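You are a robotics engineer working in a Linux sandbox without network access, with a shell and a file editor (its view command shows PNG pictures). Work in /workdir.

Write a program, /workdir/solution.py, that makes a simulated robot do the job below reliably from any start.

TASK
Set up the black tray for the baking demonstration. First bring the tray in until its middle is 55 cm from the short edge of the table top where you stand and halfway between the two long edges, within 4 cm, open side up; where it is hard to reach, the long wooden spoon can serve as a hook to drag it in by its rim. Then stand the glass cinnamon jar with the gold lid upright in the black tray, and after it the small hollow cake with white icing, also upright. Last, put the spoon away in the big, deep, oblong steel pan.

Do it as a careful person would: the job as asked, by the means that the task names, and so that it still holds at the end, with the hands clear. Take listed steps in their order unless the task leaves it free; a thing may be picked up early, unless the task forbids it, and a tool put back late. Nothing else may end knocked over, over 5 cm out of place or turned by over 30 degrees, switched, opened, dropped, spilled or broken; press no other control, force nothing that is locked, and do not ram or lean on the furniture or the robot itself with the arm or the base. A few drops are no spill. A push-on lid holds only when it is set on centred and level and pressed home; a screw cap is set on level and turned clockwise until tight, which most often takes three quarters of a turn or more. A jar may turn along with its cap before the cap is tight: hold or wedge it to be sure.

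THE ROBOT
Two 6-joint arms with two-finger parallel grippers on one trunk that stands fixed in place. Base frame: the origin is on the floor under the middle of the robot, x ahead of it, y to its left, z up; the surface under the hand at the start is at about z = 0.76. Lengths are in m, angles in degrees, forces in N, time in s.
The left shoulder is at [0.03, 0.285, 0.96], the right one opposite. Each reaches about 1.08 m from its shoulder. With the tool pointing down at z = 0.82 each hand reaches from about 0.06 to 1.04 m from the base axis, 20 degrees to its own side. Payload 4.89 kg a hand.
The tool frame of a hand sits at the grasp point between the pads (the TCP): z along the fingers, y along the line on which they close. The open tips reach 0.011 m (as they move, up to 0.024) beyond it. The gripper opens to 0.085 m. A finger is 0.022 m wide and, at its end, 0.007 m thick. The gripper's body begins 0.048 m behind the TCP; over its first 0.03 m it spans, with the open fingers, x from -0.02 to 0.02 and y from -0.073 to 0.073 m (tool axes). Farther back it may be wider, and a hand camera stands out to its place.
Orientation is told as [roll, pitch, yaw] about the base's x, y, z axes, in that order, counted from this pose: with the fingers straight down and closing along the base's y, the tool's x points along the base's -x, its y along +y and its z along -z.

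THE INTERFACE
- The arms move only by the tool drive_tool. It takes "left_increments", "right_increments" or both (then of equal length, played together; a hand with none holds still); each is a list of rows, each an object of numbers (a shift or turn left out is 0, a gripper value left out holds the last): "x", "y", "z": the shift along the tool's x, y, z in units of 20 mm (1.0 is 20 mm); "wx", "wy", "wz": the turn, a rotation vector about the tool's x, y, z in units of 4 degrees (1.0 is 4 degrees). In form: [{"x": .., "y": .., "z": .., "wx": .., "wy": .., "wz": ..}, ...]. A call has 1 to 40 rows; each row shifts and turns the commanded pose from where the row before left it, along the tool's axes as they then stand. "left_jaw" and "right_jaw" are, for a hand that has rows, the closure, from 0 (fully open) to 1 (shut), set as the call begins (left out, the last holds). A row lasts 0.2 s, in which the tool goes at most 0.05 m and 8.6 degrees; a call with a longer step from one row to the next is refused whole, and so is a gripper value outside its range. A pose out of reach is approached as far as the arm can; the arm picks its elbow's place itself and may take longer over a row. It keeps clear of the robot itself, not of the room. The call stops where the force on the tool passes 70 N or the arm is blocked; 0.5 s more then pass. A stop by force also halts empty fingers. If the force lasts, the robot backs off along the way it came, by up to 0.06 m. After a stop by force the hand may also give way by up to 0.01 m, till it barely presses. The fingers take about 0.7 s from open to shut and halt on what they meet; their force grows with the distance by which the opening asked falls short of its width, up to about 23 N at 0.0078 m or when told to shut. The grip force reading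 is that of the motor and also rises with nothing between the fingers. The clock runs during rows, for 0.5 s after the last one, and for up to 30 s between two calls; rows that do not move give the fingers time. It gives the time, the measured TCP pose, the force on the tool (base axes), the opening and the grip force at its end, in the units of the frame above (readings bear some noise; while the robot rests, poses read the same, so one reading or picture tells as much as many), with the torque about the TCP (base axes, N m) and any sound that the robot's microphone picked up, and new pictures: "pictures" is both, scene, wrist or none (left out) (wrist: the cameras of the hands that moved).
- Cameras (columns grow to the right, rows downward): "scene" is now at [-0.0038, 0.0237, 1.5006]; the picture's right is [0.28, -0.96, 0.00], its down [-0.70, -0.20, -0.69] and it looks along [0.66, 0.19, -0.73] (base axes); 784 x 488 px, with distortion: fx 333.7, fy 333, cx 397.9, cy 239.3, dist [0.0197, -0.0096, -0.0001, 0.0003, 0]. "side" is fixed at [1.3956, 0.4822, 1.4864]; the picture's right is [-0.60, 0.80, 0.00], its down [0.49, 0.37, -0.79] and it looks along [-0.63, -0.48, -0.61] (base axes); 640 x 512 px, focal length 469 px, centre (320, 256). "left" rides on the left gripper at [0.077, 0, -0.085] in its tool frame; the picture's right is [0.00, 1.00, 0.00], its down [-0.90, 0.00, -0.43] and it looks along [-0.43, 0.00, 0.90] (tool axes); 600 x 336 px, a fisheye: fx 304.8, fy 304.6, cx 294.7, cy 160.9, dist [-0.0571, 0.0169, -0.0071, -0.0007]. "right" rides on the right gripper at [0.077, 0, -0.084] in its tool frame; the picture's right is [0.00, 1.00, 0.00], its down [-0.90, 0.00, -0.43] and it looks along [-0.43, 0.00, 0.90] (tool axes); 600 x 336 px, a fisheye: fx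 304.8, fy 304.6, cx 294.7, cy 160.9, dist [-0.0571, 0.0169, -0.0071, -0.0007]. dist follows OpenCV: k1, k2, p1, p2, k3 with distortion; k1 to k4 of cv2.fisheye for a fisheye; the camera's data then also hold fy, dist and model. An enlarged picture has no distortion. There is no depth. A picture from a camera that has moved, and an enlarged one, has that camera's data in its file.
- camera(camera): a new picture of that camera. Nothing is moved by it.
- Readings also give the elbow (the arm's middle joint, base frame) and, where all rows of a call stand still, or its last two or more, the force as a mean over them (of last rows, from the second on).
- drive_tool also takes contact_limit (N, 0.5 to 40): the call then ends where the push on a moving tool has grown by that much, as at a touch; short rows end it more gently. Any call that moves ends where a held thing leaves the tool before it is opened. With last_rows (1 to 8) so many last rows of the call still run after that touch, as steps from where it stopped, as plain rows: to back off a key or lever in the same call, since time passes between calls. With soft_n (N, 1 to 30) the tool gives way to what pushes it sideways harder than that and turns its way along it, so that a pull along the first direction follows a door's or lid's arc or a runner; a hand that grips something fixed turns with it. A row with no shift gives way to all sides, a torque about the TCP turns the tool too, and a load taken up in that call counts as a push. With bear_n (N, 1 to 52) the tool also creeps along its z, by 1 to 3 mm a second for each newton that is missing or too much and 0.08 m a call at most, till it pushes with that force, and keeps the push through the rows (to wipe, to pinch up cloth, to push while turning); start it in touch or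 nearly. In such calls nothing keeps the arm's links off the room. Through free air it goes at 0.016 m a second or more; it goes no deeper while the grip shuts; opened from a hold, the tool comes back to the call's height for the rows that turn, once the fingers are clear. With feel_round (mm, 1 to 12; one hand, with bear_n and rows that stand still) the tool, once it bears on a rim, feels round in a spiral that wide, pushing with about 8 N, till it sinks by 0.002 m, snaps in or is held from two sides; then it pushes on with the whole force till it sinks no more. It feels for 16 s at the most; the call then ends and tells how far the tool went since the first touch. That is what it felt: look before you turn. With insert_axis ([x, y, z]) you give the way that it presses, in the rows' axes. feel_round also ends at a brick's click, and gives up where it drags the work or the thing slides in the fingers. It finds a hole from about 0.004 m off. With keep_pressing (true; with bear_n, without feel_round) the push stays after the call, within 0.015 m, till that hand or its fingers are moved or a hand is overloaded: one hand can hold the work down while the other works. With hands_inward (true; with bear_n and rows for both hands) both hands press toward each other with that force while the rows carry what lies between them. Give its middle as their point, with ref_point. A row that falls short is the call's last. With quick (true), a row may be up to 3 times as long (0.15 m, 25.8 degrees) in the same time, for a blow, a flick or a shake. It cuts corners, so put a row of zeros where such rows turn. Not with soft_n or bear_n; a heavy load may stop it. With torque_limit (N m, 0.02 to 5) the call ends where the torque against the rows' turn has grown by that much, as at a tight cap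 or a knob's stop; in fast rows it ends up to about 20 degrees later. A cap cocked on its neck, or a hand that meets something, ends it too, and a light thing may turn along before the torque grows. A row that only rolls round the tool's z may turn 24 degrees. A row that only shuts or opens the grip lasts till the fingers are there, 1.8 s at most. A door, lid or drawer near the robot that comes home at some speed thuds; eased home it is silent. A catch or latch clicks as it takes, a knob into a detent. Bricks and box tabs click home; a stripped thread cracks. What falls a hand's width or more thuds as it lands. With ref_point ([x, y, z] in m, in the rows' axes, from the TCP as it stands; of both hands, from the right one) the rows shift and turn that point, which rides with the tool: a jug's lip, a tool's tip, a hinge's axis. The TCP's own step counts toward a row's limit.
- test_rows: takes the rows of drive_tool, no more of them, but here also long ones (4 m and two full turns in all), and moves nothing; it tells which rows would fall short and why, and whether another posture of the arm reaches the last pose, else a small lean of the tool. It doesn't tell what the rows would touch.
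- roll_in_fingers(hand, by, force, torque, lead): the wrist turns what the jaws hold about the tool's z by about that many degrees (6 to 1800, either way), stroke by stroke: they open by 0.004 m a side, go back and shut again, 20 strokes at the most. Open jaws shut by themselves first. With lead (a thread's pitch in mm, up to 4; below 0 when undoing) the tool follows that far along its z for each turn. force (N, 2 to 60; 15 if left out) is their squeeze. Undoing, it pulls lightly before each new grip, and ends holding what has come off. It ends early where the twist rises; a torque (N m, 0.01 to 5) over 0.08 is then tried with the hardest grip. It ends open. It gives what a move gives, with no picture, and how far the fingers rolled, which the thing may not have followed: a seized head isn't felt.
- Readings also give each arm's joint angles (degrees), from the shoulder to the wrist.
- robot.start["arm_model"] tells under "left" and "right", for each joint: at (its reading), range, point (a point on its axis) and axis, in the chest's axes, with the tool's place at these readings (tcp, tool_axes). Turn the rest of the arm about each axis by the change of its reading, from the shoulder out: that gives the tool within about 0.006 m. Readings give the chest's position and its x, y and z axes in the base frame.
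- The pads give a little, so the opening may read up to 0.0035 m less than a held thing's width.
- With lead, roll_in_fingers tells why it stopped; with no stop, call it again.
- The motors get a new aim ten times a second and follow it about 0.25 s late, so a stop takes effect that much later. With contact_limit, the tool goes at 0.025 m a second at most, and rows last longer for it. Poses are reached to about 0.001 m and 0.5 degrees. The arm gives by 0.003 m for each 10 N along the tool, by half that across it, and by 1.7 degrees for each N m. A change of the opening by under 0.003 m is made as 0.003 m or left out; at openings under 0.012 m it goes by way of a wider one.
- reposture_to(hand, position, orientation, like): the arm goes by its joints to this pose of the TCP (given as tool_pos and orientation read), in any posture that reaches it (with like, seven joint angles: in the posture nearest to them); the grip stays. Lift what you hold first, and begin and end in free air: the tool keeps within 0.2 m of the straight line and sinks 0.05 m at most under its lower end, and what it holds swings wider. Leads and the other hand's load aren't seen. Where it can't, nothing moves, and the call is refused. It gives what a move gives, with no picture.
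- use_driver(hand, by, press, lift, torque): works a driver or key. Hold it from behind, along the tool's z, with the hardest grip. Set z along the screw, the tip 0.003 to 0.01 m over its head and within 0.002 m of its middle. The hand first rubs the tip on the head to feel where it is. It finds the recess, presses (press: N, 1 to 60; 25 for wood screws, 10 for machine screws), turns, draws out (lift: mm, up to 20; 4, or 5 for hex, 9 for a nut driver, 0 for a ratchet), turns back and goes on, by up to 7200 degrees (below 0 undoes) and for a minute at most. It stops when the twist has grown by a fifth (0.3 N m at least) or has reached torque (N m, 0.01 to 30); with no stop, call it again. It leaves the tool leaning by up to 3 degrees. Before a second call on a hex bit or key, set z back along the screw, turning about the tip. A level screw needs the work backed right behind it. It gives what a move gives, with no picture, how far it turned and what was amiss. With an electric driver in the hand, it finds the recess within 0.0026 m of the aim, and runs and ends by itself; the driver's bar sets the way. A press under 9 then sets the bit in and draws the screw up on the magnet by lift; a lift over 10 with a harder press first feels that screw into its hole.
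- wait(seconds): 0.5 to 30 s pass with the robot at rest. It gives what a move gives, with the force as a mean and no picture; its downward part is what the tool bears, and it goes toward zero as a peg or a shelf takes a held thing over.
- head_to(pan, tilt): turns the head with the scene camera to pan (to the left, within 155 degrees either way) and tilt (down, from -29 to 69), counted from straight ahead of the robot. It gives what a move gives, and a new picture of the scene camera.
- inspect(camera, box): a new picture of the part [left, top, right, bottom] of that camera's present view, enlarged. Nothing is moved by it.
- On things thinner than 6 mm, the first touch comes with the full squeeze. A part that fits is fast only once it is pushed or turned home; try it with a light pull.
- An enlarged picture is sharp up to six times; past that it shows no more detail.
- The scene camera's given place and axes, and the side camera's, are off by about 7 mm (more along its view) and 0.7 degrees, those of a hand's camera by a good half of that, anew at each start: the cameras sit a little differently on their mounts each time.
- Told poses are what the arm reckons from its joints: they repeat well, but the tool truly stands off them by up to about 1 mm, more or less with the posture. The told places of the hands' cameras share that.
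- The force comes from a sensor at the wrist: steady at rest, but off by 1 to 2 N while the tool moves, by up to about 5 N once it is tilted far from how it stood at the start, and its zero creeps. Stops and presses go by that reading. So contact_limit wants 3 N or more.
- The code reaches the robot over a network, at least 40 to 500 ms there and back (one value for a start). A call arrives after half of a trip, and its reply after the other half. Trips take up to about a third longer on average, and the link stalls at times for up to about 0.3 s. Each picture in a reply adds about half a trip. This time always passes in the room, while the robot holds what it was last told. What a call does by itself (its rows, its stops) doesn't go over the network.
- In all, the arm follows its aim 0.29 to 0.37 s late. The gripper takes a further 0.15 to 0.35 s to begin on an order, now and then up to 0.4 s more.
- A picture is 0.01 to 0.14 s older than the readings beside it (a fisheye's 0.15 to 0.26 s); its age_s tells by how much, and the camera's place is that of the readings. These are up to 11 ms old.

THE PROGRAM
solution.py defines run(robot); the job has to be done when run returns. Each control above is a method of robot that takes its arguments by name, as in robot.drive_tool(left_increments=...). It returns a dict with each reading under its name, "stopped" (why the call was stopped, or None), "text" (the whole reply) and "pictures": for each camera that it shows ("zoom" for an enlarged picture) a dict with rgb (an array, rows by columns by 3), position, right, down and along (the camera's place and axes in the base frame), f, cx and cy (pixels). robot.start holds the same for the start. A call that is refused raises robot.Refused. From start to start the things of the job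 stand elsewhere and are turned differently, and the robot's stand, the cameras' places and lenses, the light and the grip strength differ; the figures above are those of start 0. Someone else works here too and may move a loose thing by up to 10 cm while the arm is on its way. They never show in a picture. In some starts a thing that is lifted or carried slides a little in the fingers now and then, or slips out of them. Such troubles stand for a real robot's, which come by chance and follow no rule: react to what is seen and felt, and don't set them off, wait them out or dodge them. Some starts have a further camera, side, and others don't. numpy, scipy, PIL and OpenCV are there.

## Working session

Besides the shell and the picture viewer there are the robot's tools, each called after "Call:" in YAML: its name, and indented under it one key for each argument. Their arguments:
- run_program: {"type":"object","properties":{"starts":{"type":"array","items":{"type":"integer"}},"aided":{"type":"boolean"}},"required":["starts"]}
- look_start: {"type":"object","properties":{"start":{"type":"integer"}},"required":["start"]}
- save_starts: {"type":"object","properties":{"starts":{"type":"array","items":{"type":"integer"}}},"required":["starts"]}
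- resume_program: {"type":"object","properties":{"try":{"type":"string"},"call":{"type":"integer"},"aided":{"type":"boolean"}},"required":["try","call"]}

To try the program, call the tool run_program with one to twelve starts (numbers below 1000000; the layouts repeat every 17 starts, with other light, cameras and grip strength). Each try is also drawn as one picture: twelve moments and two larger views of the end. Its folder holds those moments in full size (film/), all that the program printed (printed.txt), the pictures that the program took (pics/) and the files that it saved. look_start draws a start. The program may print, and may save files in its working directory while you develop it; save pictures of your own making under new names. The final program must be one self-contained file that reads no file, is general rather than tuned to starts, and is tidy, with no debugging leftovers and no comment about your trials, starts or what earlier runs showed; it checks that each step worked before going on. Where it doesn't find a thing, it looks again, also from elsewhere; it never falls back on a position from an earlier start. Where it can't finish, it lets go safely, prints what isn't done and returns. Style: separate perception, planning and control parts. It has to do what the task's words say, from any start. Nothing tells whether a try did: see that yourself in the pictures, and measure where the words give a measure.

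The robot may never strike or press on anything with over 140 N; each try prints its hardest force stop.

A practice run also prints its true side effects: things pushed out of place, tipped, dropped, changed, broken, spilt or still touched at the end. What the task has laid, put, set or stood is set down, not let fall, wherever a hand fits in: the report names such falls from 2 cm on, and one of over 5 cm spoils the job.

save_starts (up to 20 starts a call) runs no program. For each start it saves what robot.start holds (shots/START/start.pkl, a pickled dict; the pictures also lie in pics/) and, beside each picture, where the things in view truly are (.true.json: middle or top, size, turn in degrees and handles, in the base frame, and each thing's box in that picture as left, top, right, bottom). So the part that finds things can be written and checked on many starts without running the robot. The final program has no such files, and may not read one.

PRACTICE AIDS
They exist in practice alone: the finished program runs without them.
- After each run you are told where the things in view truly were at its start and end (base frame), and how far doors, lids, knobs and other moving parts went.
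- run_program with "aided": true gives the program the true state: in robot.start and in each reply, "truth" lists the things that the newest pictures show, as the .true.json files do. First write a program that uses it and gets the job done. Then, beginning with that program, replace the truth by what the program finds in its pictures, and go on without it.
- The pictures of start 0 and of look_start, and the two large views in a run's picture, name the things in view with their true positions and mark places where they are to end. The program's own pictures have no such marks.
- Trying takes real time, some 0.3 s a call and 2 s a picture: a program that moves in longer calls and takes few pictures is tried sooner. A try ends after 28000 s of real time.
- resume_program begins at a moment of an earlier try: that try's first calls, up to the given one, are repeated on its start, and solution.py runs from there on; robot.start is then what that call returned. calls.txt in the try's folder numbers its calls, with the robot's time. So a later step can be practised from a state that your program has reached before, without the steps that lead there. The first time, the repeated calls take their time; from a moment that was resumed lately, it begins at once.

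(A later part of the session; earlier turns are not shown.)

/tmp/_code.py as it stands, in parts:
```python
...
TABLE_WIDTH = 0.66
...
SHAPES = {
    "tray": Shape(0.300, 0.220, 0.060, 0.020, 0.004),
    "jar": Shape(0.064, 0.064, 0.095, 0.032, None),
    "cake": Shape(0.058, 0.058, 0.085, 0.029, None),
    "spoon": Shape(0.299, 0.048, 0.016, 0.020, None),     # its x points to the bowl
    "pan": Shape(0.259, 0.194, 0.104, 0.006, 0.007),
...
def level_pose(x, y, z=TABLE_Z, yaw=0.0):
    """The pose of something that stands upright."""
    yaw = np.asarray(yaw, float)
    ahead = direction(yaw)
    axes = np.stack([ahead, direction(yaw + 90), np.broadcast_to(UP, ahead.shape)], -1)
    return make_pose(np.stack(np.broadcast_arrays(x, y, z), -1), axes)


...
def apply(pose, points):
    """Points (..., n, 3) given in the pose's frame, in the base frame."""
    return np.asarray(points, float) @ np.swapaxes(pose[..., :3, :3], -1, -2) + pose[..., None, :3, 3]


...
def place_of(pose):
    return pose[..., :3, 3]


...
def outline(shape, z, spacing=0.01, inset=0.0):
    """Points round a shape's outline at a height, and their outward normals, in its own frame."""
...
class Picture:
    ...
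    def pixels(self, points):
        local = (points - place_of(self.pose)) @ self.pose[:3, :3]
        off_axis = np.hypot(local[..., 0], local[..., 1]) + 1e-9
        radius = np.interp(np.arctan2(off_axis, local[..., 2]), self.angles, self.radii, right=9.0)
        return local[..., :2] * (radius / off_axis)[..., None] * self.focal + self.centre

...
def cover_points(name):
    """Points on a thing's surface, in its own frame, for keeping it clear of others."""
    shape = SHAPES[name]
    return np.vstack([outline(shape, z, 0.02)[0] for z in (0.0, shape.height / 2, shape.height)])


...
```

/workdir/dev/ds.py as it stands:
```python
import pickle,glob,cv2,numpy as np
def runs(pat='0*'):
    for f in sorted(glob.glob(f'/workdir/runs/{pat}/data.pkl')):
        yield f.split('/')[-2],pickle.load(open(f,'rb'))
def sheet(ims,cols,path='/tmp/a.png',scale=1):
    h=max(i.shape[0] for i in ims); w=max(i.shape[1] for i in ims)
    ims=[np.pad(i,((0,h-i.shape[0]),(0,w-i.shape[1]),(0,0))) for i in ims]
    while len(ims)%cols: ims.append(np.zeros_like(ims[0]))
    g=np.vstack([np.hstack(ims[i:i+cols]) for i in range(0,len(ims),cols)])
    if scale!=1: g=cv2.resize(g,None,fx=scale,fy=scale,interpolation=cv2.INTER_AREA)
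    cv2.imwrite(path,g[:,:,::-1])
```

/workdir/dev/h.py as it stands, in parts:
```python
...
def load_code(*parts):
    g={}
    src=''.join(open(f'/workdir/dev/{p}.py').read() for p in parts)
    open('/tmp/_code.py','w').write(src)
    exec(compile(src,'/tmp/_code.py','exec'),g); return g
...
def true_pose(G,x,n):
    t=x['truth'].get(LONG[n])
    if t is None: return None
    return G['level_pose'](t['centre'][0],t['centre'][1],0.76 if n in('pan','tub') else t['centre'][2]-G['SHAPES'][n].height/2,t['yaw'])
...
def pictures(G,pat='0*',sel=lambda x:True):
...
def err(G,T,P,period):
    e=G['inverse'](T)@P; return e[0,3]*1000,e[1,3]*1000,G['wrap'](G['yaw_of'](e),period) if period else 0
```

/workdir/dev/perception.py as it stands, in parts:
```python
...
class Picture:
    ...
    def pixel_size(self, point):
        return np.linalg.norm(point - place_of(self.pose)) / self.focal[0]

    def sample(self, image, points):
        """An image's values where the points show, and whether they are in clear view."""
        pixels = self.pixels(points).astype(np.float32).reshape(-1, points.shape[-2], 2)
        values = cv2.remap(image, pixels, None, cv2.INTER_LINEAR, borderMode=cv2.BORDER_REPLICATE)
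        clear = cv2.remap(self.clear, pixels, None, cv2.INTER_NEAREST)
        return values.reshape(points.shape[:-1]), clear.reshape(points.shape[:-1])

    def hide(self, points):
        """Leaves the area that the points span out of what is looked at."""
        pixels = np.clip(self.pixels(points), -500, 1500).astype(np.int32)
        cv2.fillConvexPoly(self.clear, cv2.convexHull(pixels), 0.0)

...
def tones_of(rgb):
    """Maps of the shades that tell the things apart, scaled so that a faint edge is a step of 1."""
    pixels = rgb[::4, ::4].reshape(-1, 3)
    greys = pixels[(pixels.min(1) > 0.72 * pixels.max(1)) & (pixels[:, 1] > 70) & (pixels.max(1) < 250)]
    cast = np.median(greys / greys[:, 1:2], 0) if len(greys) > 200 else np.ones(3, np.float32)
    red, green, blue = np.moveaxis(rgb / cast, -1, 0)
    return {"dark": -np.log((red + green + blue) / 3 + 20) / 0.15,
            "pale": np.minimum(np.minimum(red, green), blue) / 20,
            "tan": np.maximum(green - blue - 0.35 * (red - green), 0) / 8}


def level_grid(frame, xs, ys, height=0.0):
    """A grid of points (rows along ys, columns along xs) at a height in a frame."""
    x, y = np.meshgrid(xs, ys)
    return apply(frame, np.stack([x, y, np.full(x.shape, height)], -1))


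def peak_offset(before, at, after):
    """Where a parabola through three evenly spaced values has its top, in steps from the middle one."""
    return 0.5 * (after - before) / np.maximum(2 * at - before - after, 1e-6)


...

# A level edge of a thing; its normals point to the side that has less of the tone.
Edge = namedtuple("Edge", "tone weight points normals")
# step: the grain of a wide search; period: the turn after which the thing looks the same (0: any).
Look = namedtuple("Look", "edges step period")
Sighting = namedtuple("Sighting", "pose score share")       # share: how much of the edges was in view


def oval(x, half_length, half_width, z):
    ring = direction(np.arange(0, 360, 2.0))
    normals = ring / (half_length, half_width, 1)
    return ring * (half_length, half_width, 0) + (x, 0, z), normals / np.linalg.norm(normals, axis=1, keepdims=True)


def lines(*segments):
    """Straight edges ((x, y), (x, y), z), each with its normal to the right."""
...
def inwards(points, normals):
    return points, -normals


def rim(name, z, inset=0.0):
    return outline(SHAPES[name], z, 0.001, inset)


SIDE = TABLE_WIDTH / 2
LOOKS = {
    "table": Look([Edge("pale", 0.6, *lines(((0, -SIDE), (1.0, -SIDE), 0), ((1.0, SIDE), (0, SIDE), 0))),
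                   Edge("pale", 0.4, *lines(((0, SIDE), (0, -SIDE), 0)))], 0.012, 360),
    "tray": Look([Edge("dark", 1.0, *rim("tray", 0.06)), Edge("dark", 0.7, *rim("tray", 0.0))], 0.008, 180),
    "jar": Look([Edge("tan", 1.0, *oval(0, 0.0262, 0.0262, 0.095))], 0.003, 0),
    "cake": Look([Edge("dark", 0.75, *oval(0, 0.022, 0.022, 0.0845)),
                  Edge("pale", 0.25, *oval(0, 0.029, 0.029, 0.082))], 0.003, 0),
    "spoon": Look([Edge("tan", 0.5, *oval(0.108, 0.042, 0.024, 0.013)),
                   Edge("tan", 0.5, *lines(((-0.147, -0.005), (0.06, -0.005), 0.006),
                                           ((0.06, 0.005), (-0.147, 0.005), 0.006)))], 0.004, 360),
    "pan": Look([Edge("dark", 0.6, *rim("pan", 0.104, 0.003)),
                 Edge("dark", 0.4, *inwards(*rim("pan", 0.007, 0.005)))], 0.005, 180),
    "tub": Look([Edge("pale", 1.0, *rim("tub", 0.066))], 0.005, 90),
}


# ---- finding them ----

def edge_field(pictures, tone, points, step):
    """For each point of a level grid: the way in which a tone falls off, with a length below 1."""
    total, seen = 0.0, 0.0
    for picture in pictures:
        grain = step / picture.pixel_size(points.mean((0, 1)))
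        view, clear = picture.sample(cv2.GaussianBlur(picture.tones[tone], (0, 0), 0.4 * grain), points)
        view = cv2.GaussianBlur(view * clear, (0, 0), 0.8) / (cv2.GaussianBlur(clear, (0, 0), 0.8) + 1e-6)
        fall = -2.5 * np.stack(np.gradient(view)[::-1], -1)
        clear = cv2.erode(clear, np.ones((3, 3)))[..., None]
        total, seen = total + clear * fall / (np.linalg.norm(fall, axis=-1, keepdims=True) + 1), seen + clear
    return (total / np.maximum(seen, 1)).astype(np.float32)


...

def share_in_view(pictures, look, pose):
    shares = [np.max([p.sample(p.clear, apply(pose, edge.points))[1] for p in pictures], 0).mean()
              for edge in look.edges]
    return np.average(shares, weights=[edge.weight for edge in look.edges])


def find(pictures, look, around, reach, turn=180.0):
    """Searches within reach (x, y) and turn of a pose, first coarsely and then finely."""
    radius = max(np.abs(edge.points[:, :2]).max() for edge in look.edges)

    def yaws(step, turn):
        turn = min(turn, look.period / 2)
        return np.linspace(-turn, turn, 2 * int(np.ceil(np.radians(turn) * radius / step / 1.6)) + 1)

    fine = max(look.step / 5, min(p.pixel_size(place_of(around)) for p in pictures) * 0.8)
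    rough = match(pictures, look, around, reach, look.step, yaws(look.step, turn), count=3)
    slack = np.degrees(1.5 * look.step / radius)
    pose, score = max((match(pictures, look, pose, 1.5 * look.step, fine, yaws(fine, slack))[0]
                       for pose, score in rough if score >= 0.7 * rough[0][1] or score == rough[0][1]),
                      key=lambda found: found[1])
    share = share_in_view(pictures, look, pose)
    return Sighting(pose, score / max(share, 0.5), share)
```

View /tmp/a.png

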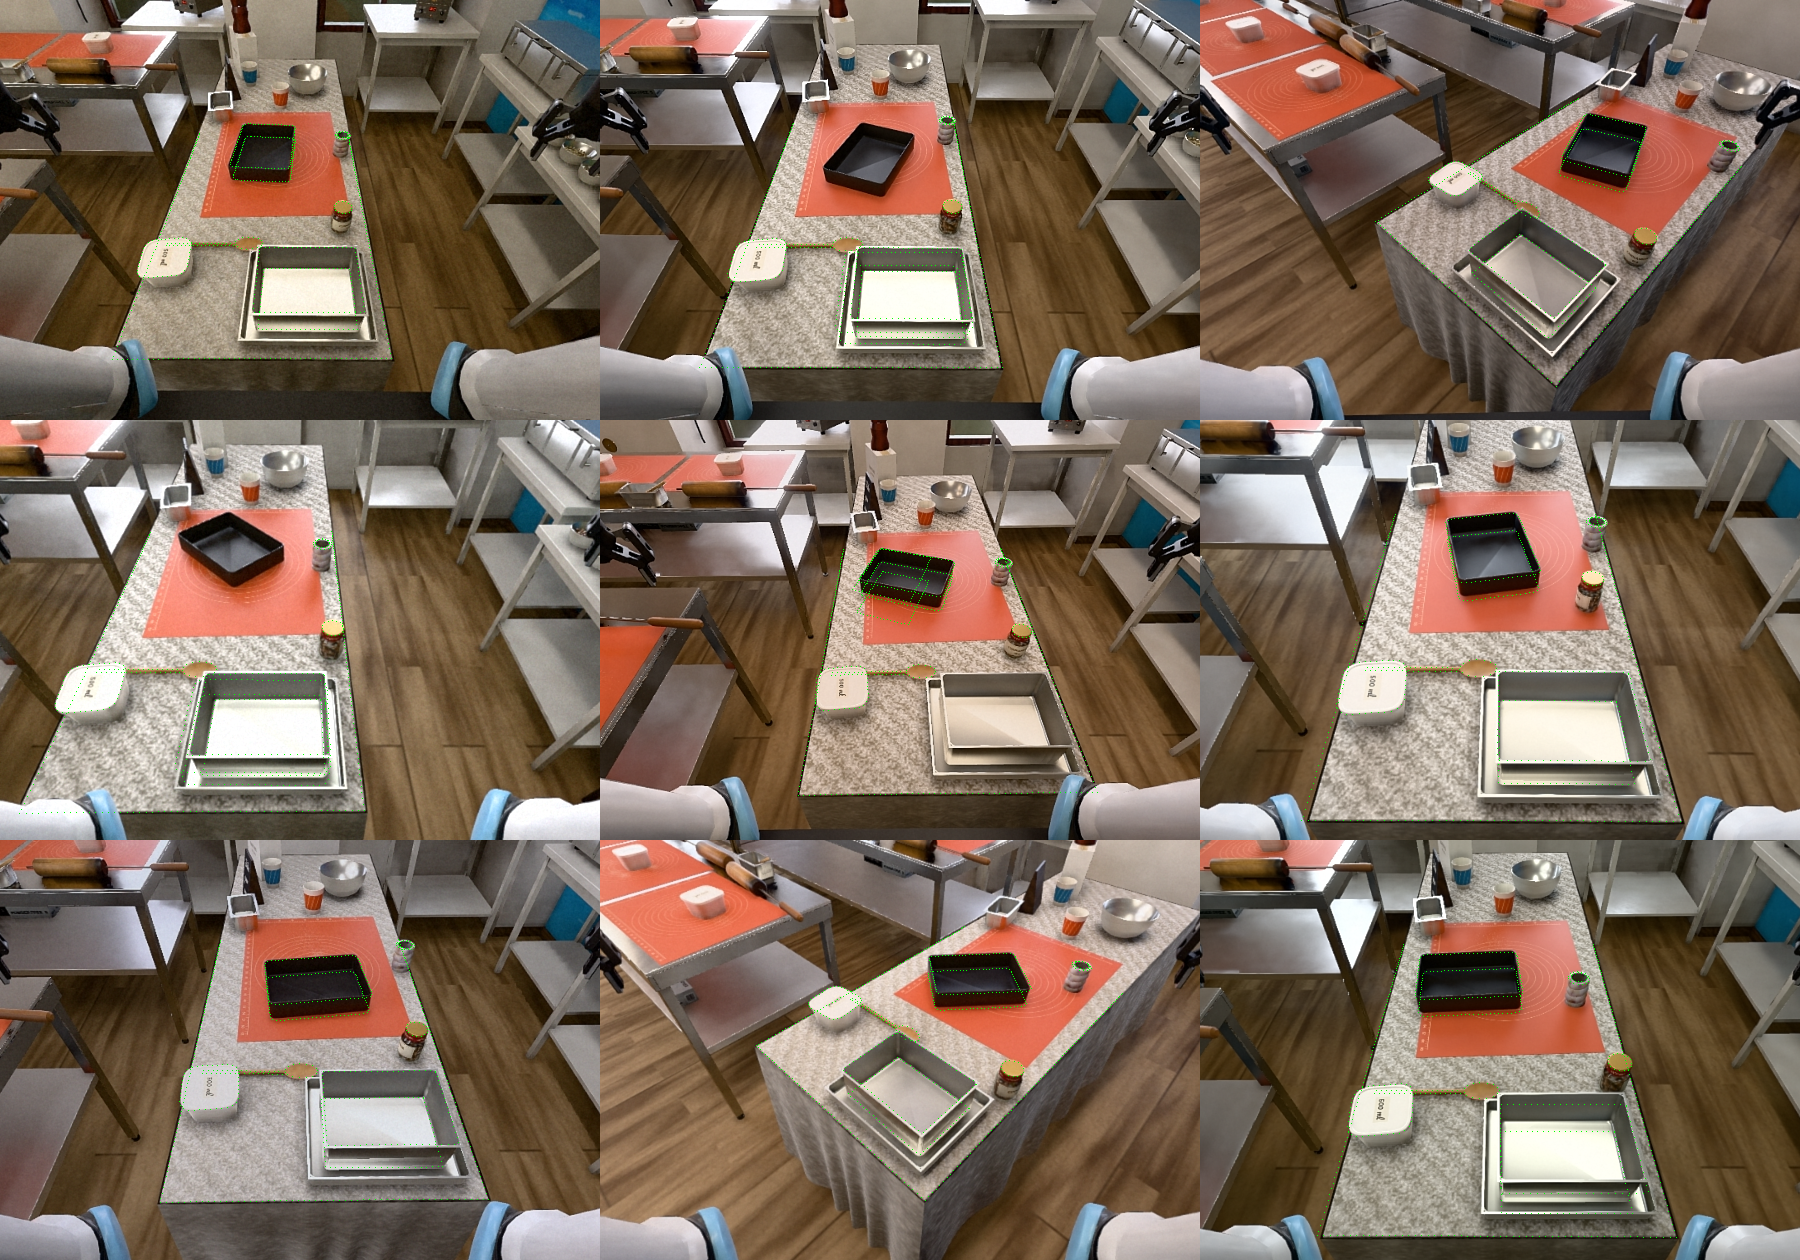

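```bash
cd /workdir && python - <<'E'
s=open('dev/perception.py').read()
a=s.index('# A level edge of a thing'); b=s.index('def oval(')
s=s[:a]+'''# A level edge of a thing; its normals point to the side that has less of the tone.
Edge = namedtuple("Edge", "tone weight points normals")
# Level points at which a thing shows at least so much of a tone.
Patch = namedtuple("Patch", "tone least points")
# step: the grain of a wide search; period: the turn after which the thing looks the same (0: any).
Look = namedtuple("Look", "edges patch step period")
Sighting = namedtuple("Sighting", "pose score share")       # share: how much of the edges was in view


'''+s[b:]
a=s.index('SIDE = TABLE_WIDTH'); b=s.index('# ---- finding them')
s=s[:a]+'''SIDE = TABLE_WIDTH / 2
LOOKS = {
    "table": Look([Edge("pale", 0.6, *lines(((0, -SIDE), (1.0, -SIDE), 0), ((1.0, SIDE), (0, SIDE), 0))),
                   Edge("pale", 0.4, *lines(((0, SIDE), (0, -SIDE), 0)))],
                  Patch("pale", 3.0, lines(*(((0.02, y), (0.4, y), 0) for y in (-0.29, -0.1, 0.1, 0.29)))[0]),
                  0.012, 360),
    "tray": Look([Edge("dark", 1.0, *rim("tray", 0.06)), Edge("dark", 0.7, *rim("tray", 0.0))],
                 Patch("dark", 4.5, rim("tray", 0.05, 0.018)[0]), 0.008, 180),
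    "jar": Look([Edge("tan", 1.0, *oval(0, 0.0262, 0.0262, 0.095))],
                Patch("tan", 2.5, oval(0, 0.017, 0.017, 0.095)[0]), 0.003, 0),
    "cake": Look([Edge("dark", 0.75, *oval(0, 0.022, 0.022, 0.0845)), Edge("pale", 0.25, *oval(0, 0.029, 0.029, 0.082))],
                 Patch("dark", 3.5, oval(0, 0.015, 0.015, 0.0845)[0]), 0.003, 0),
    "spoon": Look([Edge("tan", 0.5, *oval(0.108, 0.042, 0.024, 0.013)),
                   Edge("tan", 0.5, *lines(((-0.147, -0.005), (0.06, -0.005), 0.006),
                                           ((0.06, 0.005), (-0.147, 0.005), 0.006)))],
                  Patch("tan", 2.0, oval(0.108, 0.025, 0.012, 0.01)[0]), 0.004, 360),
    "pan": Look([Edge("dark", 0.6, *rim("pan", 0.104, 0.003)), Edge("dark", 0.4, *inwards(*rim("pan", 0.007, 0.005)))],
                Patch("pale", 3.0, outline(SHAPES["pan"]._replace(corner=0.04), 0.104, 0.001, 0.03)[0]), 0.005, 180),
    "tub": Look([Edge("pale", 1.0, *rim("tub", 0.066))], Patch("pale", 6.0, rim("tub", 0.066, 0.02)[0]), 0.005, 90),
}


'''+s[b:]
s=s.replace('''"dark": -np.log((red + green + blue) / 3 + 20) / 0.15''','''"dark": np.log(275 / ((red + green + blue) / 3 + 20)) / 0.2''')
a=s.index('def edge_field('); b=s.index('def share_in_view')
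s=s[:a]+'''def level_view(picture, tone, points, step):
    """A tone as it shows at the points of a level grid, and which of them are in clear view."""
    grain = step / picture.pixel_size(points.mean((0, 1)))
    view, clear = picture.sample(cv2.GaussianBlur(picture.tones[tone], (0, 0), 0.4 * grain), points)
    view = cv2.GaussianBlur(view * clear, (0, 0), 0.8) / (cv2.GaussianBlur(clear, (0, 0), 0.8) + 1e-6)
    return view, cv2.erode(clear, np.ones((3, 3)))[..., None]


def evidence(pictures, mark, points, step):
    """What the pictures hold at the points of a level grid for an edge, or against a patch.

    For an edge that is the way in which its tone falls off, with a length below 1.
    """
    total, seen = 0.0, 0.0
    for picture in pictures:
        view, clear = level_view(picture, mark.tone, points, step)
        if isinstance(mark, Edge):
            fall = -2.5 * np.stack(np.gradient(view)[::-1], -1)
            total += clear * fall / (np.linalg.norm(fall, axis=-1, keepdims=True) + 1)
        else:
            total += clear * np.clip(2 * (view[..., None] / mark.least - 1), -1, 0)
        seen += clear
    return (total / np.maximum(seen, 1)).astype(np.float32)


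def stencil(mark, yaw, step, half):
    """An edge or patch, turned by yaw and spread on a grid that reaches half (x, y) steps from its origin."""
    turn = level_pose(0, 0, 0, yaw)[:2, :2]
    places = mark.points[:, :2] @ turn.T / step + half
    values = mark.weight * mark.normals[:, :2] @ turn.T if isinstance(mark, Edge) else np.ones((len(places), 1))
    image = np.zeros((2 * half[1] + 1, 2 * half[0] + 1, values.shape[1]), np.float32)
    for corner in product((0, 1), repeat=2):
        cell = np.floor(places).astype(int) + corner
        np.add.at(image, (cell[:, 1], cell[:, 0]), values * (1 - np.abs(places - cell)).prod(1)[:, None])
    return image / len(places)


def match(pictures, marks, around, reach, step, yaws, count=1):
    """The poses within reach (x, y) of a pose, in its plane, at which the marks fit best, with their scores."""
    cells = np.ceil(np.multiply(reach, (1 / step, 1 / step))).astype(int)
    scores = np.zeros((len(yaws), 2 * cells[1] + 1, 2 * cells[0] + 1), np.float32)
    for mark in marks:
        half = np.abs(apply(level_pose(0, 0, 0, yaws), mark.points[::5])).max((0, 1))[:2]
        half = np.ceil((half + 0.005) / step).astype(int) + 1
        points = level_grid(around, *(step * np.arange(-n, n + 1) for n in cells + half), mark.points[0, 2])
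        field = evidence(pictures, mark, points, step)
        scores += [cv2.matchTemplate(field, stencil(mark, yaw, step, half), cv2.TM_CCORR) for yaw in yaws]
    padded, found = np.pad(scores, 1, mode="edge"), []
    for _ in range(count):
        k, row, column = np.unravel_index(np.argmax(scores), scores.shape)
        near = padded[k:k + 3, row:row + 3, column:column + 3]
        yaw = np.interp(k + peak_offset(*near[:, 1, 1]), np.arange(len(yaws)), yaws)
        x, y = step * (np.clip([peak_offset(*near[1, 1]), peak_offset(*near[1, :, 1])], -1, 1) + (column, row) - cells)
        found.append((around @ level_pose(x, y, 0, yaw), float(near[1, 1, 1])))
        scores[:, max(row - 3, 0):row + 4, max(column - 3, 0):column + 4] = -1
    return found


'''+s[b:]
a=s.index('    fine = max(look.step / 5')
s=s[:a]+'''    marks = look.edges + [look.patch]
    rough = match(pictures, marks, around, reach, look.step, yaws(look.step, turn), count=3)
    fine = max(look.step / 5, 0.8 * min(p.pixel_size(place_of(rough[0][0])) for p in pictures))
    slack = np.degrees(1.5 * look.step / radius)
    pose, score = max((match(pictures, marks, pose, 1.5 * look.step, fine, yaws(fine, slack))[0]
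                       for pose, score in rough if score > rough[0][1] - 0.12), key=lambda found: found[1])
    share = share_in_view(pictures, look, pose)
    return Sighting(pose, score / max(share, 0.5), share)
'''
open('dev/perception.py','w').write(s)
E
rm -f runs/*/mounts.pkl; python /tmp/t4.py
cat > /tmp/t5.py <<'E'
import sys; sys.path.insert(0,'/workdir/dev')
from h import *
G=load_code('base','perception','planning'); globals().update(G)
rng=np.random.default_rng(0)
from collections import defaultdict
R=defaultdict(list)
CASES={'tray':('view tray','pre tray','near tray','over jar','placed jar','over cake','placed cake'),'jar':('pre jar','near jar','placed jar'),'cake':('pre cake','near cake','placed cake'),'spoon':('view spoon','pre spoon','near spoon','placed spoon'),'pan':('view pan','over spoon','placed spoon'),'tub':('view spoon',)}
for n,d,x,P in pictures(G,sys.argv[1] if len(sys.argv)>1 else '0*',sel=lambda x:x['cam']!='scene'):
    for k,tags in CASES.items():
        if x['tag'] in tags:
            T=true_pose(G,x,k); g=T@level_pose(*rng.uniform(-.05,.05,2),0,rng.uniform(-20,20))
            t=time.time(); r=find([P],LOOKS[k],g,0.12,45); t=time.time()-t
            # the same search with the thing itself hidden
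            keep=P.clear.copy(); P.hide(apply(T,cover_points(k))); f=find([P],LOOKS[k],g,0.2,180); P.clear=keep
            R[k,x['tag']].append((n,*err(G,T,r.pose,LOOKS[k].period),r.score,r.share,f.score,t))
for k,v in R.items():
    a=np.array([r[1:] for r in v]); e=np.hypot(a[:,0],a[:,1])
    print(k,len(v),'err med %.1f max %.1f'%(np.median(e),e.max()),'mean',a[:,:2].mean(0).round(1),'yaw max %.1f'%abs(a[:,2]).max(),'score min %.2f med %.2f'%(a[:,3].min(),np.median(a[:,3])),'share min %.2f'%a[:,4].min(),'false max %.2f'%a[:,5].max(),'t %.2f'%a[:,6].mean(),[f'{r[0]} {q:.0f}' for r,q in zip(v,e) if q>4])
E
python /tmp/t5.py
```

```text
start1:0 table -2 10 0.1 s0.57 | tray 27 1 s0.71 | jar 8 0 s0.75 | cake 19 0 s0.64 | spoon 16 0 s0.46 | pan 10 -0 s0.51 | tub 21 -0 s0.78
start3:0 table 0 3 -0.1 s0.71 | tray 50 -0 s0.49 | jar 3 0 s0.77 | cake 9 0 s0.62 | spoon 7 0 s0.46 | pan 5 -0 s0.56 | tub 9 0 s0.77
start5:0 table -9 7 0.5 s0.56 | tray 24 2 s0.73 | jar 10 0 s0.78 | cake 18 0 s0.61 | spoon 409 95 s0.27 | pan 28 1 s0.28 | tub 10 -0 s0.76
start24:0 table -15 3 0.2 s0.64 | tray 71 0 s0.46 | jar 8 0 s0.75 | cake 5 0 s0.61 | spoon 14 2 s0.35 | pan 6 0 s0.48 | tub 10 0 s0.75
start25:0 table -18 -8 0.2 s0.48 | tray 33 2 s0.53 | jar 17 0 s0.77 | cake 17 0 s0.65 | spoon 18 1 s0.41 | pan 13 0 s0.40 | tub 17 1 s0.64
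start27:0 table -1 14 -0.1 s0.53 | tray 13 -0 s0.63 | jar 11 0 s0.66 | cake 12 0 s0.65 | spoon 5 -1 s0.42 | pan 6 -0 s0.44 | tub 5 -0 s0.70
start29:0 table -2 -3 0.6 s0.75 | tray 4 1 s0.63 | jar 5 0 s0.74 | cake 13 0 s0.57 | spoon 3 -0 s0.43 | pan 5 1 s0.40 | tub 3 0 s0.66
start31:0 table -11 -5 0.5 s0.69 | tray 11 1 s0.56 | jar 4 0 s0.78 | cake 7 0 s0.64 | spoon 11 5 s0.31 | pan 6 1 s0.38 | tub 9 1 s0.71
start33:0 table -11 5 -0.2 s0.53 | tray 21 1 s0.59 | jar 11 0 s0.74 | cake 7 0 s0.65 | spoon 9 -0 s0.44 | pan 7 0 s0.49 | tub 8 0 s0.69
('tray', 'view tray') 27 err med 2.6 max 13.4 mean [-0.2 -0.5] yaw max 3.1 score min 0.42 med 0.55 share min 0.79 false max 0.28 t 0.18 ['start5:8 7', 'start5:13 6', 'start5:44 6', 'start24:8 6', 'start24:13 13', 'start24:44 4', 'start27:8 9', 'start27:13 7', 'start27:44 6', 'start33:8 7', 'start33:13 7']
('tray', 'pre tray') 9 err med 6.6 max 18.9 mean [1.  2.8] yaw max 3.1 score min 0.55 med 0.73 share min 0.52 false max 0.32 t 0.35 ['start1:9 7', 'start3:9 13', 'start5:9 19', 'start25:9 12', 'start29:9 19']
('tray', 'near tray') 9 err med 9.4 max 69.7 mean [-18.    0.4] yaw max 3.5 score min 0.39 med 0.68 share min 0.40 false max 0.25 t 0.36 ['start1:10 6', 'start3:10 8', 'start5:10 16', 'start25:10 9', 'start29:10 70', 'start31:10 23', 'start33:10 68']
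('jar', 'pre jar') 9 err med 0.8 max 2.1 mean [-0.2  0. ] yaw max 0.0 score min 0.67 med 0.77 share min 1.00 false max 0.45 t 0.01 []
('jar', 'near jar') 9 err med 1.0 max 2.0 mean [-0.3  0.1] yaw max 0.0 score min 0.68 med 0.74 share min 1.00 false max 0.14 t 0.01 []
('tray', 'over jar') 9 err med 13.6 max 136.5 mean [-20.8  -2.8] yaw max 5.3 score min 0.08 med 0.39 share min 0.28 false max 0.22 t 0.32 ['start1:19 89', 'start3:19 16', 'start5:19 14', 'start24:19 8', 'start25:19 13', 'start27:19 136', 'start29:19 15', 'start33:19 12']
('tray', 'placed jar') 9 err med 4.9 max 25.9 mean [-2.8  4.2] yaw max 4.0 score min 0.35 med 0.54 share min 0.64 false max 0.27 t 0.25 ['start1:22 5', 'start3:22 26', 'start5:22 4', 'start25:22 6', 'start27:22 13', 'start29:22 13']
('jar', 'placed jar') 9 err med 1.2 max 2.0 mean [-0.3  0.1] yaw max 0.0 score min 0.73 med 0.80 share min 1.00 false max 0.33 t 0.01 []
('cake', 'pre cake') 10 err med 1.3 max 4.1 mean [0.6 0.5] yaw max 0.0 score min 0.57 med 0.66 share min 1.00 false max 0.27 t 0.02 ['start27:23 4']
('cake', 'near cake') 10 err med 1.4 max 5.1 mean [0.7 0.7] yaw max 0.0 score min 0.45 med 0.63 share min 1.00 false max 0.27 t 0.02 ['start27:24 5']
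('tray', 'over cake') 9 err med 8.3 max 21.9 mean [ 2.3 -0.6] yaw max 31.0 score min 0.24 med 0.41 share min 0.32 false max 0.20 t 0.32 ['start3:36 22', 'start5:28 15', 'start24:28 17', 'start25:28 8', 'start27:28 4', 'start29:28 15']
('tray', 'placed cake') 9 err med 4.4 max 13.7 mean [ 2.2 -0.5] yaw max 3.0 score min 0.26 med 0.46 share min 0.43 false max 0.31 t 0.26 ['start3:39 4', 'start5:31 14', 'start25:31 6', 'start29:31 7', 'start31:31 5']
('cake', 'placed cake') 9 err med 1.2 max 2.5 mean [0.4 0.4] yaw max 0.0 score min 0.50 med 0.69 share min 1.00 false max 0.30 t 0.02 []
('pan', 'view pan') 9 err med 1.2 max 1.9 mean [-0.  -0.8] yaw max 2.9 score min 0.43 med 0.50 share min 0.91 false max 0.40 t 0.25 []
('spoon', 'view spoon') 10 err med 1.8 max 3.1 mean [-1.6 -0.4] yaw max 2.8 score min 0.56 med 0.60 share min 0.86 false max 0.24 t 0.29 []
('tub', 'view spoon') 10 err med 2.8 max 6.4 mean [-0.   0.1] yaw max 2.1 score min 0.51 med 0.64 share min 0.35 false max 0.44 t 0.08 ['start5:33 6', 'start29:33 4']
('spoon', 'pre spoon') 10 err med 1.2 max 1.6 mean [-0.4 -0.5] yaw max 2.7 score min 0.58 med 0.62 share min 0.74 false max 0.22 t 0.41 []
('spoon', 'near spoon') 10 err med 0.9 max 1.4 mean [-0.1 -0.4] yaw max 2.7 score min 0.58 med 0.62 share min 0.72 false max 0.18 t 0.41 []
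('pan', 'over spoon') 9 err med 1.8 max 2.3 mean [-0.9 -0.8] yaw max 2.4 score min 0.37 med 0.49 share min 0.54 false max 0.26 t 0.39 []
('spoon', 'placed spoon') 9 err med 1.3 max 2.0 mean [0.1 0.1] yaw max 2.1 score min 0.57 med 0.62 share min 0.75 false max 0.37 t 0.40 []
('pan', 'placed spoon') 9 err med 1.5 max 2.2 mean [-0.3 -0.7] yaw max 3.3 score min 0.36 med 0.48 share min 0.64 false max 0.27 t 0.32 []
```

```bash
cd /workdir && cat > /tmp/t3.py <<'E'
import sys; sys.path.insert(0,'/workdir/dev')
from h import *
G=load_code('base','perception','planning'); globals().update(G)
for n,d,x,P in pictures(G,sel=lambda x:x['tag'] in('view pan',)):
    T=true_pose(G,x,'pan'); r=find([P],LOOKS['pan'],T,0.05,20); r2=find([P],LOOKS['pan'],T@level_pose(0,0,0,11),0.05,20); print(n,np.round(err(G,T,r.pose,180),1),np.round(err(G,T,r2.pose,180),1),r.score,r2.score)
ims=[]
for n,d,x,P in pictures(G,'008*',sel=lambda x:x['tag'] in('view tray','pre tray','view spoon')):
    if n[-2:] not in(':8',':9','33'): continue
    T=true_pose(G,x,'tray'); z=0.06 if n[-2:]!='33' else 0
    px=P.pixels(level_grid(T,np.arange(-.18,.18,.001),np.arange(-.14,.14,.001),z)).astype(np.float32)
    im=cv2.remap(x['pic']['rgb'],px,None,cv2.INTER_CUBIC); im=(255*(im/255.)**.6).astype(np.uint8)
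    for p in rim('tray',0)[0][::15]: cv2.circle(im,(int(round(180+p[0]*1000)),int(round(140+p[1]*1000))),0,(0,255,0),-1)
    ims.append(im)
sheet(ims[:15],5)
E
python /tmp/t3.py
```

```text
start1:32 [-0.9 -1.3 -0.6] [-0.8 -1.3 -0.7] 0.44172815897975537 0.438473111558795
start3:40 [ 0.8 -0.6  1.2] [ 0.7 -0.6  1.3] 0.5338918177842394 0.5378692464447211
start5:32 [ 0.7 -1.5  2.9] [ 0.6 -1.5  2.9] 0.6001491615309015 0.6078800262871006
start24:32 [-0.3 -1.2 -0.6] [-0.3 -1.2 -0.6] 0.5039028560208543 0.5033504605114445
start25:32 [-0.9 -0.4  0.4] [-0.9 -0.3  0.3] 0.47386512597997127 0.47256201191970204
start27:32 [ 0.8  0.2 -0.5] [ 0.8  0.2 -0.4] 0.5568528867670196 0.5466597826702211
start29:32 [ 0.  -1.8  0.4] [ 0.1 -1.7  0.5] 0.4705769048779717 0.47306217392180205
start31:32 [ 0.8 -0.   0.1] [ 0.7 -0.1  0.1] 0.45620795017878546 0.4544301292006352
start33:32 [-1.4 -0.9  0. ] [-1.4 -0.9  0.1] 0.5311519698185752 0.535408886791843
```

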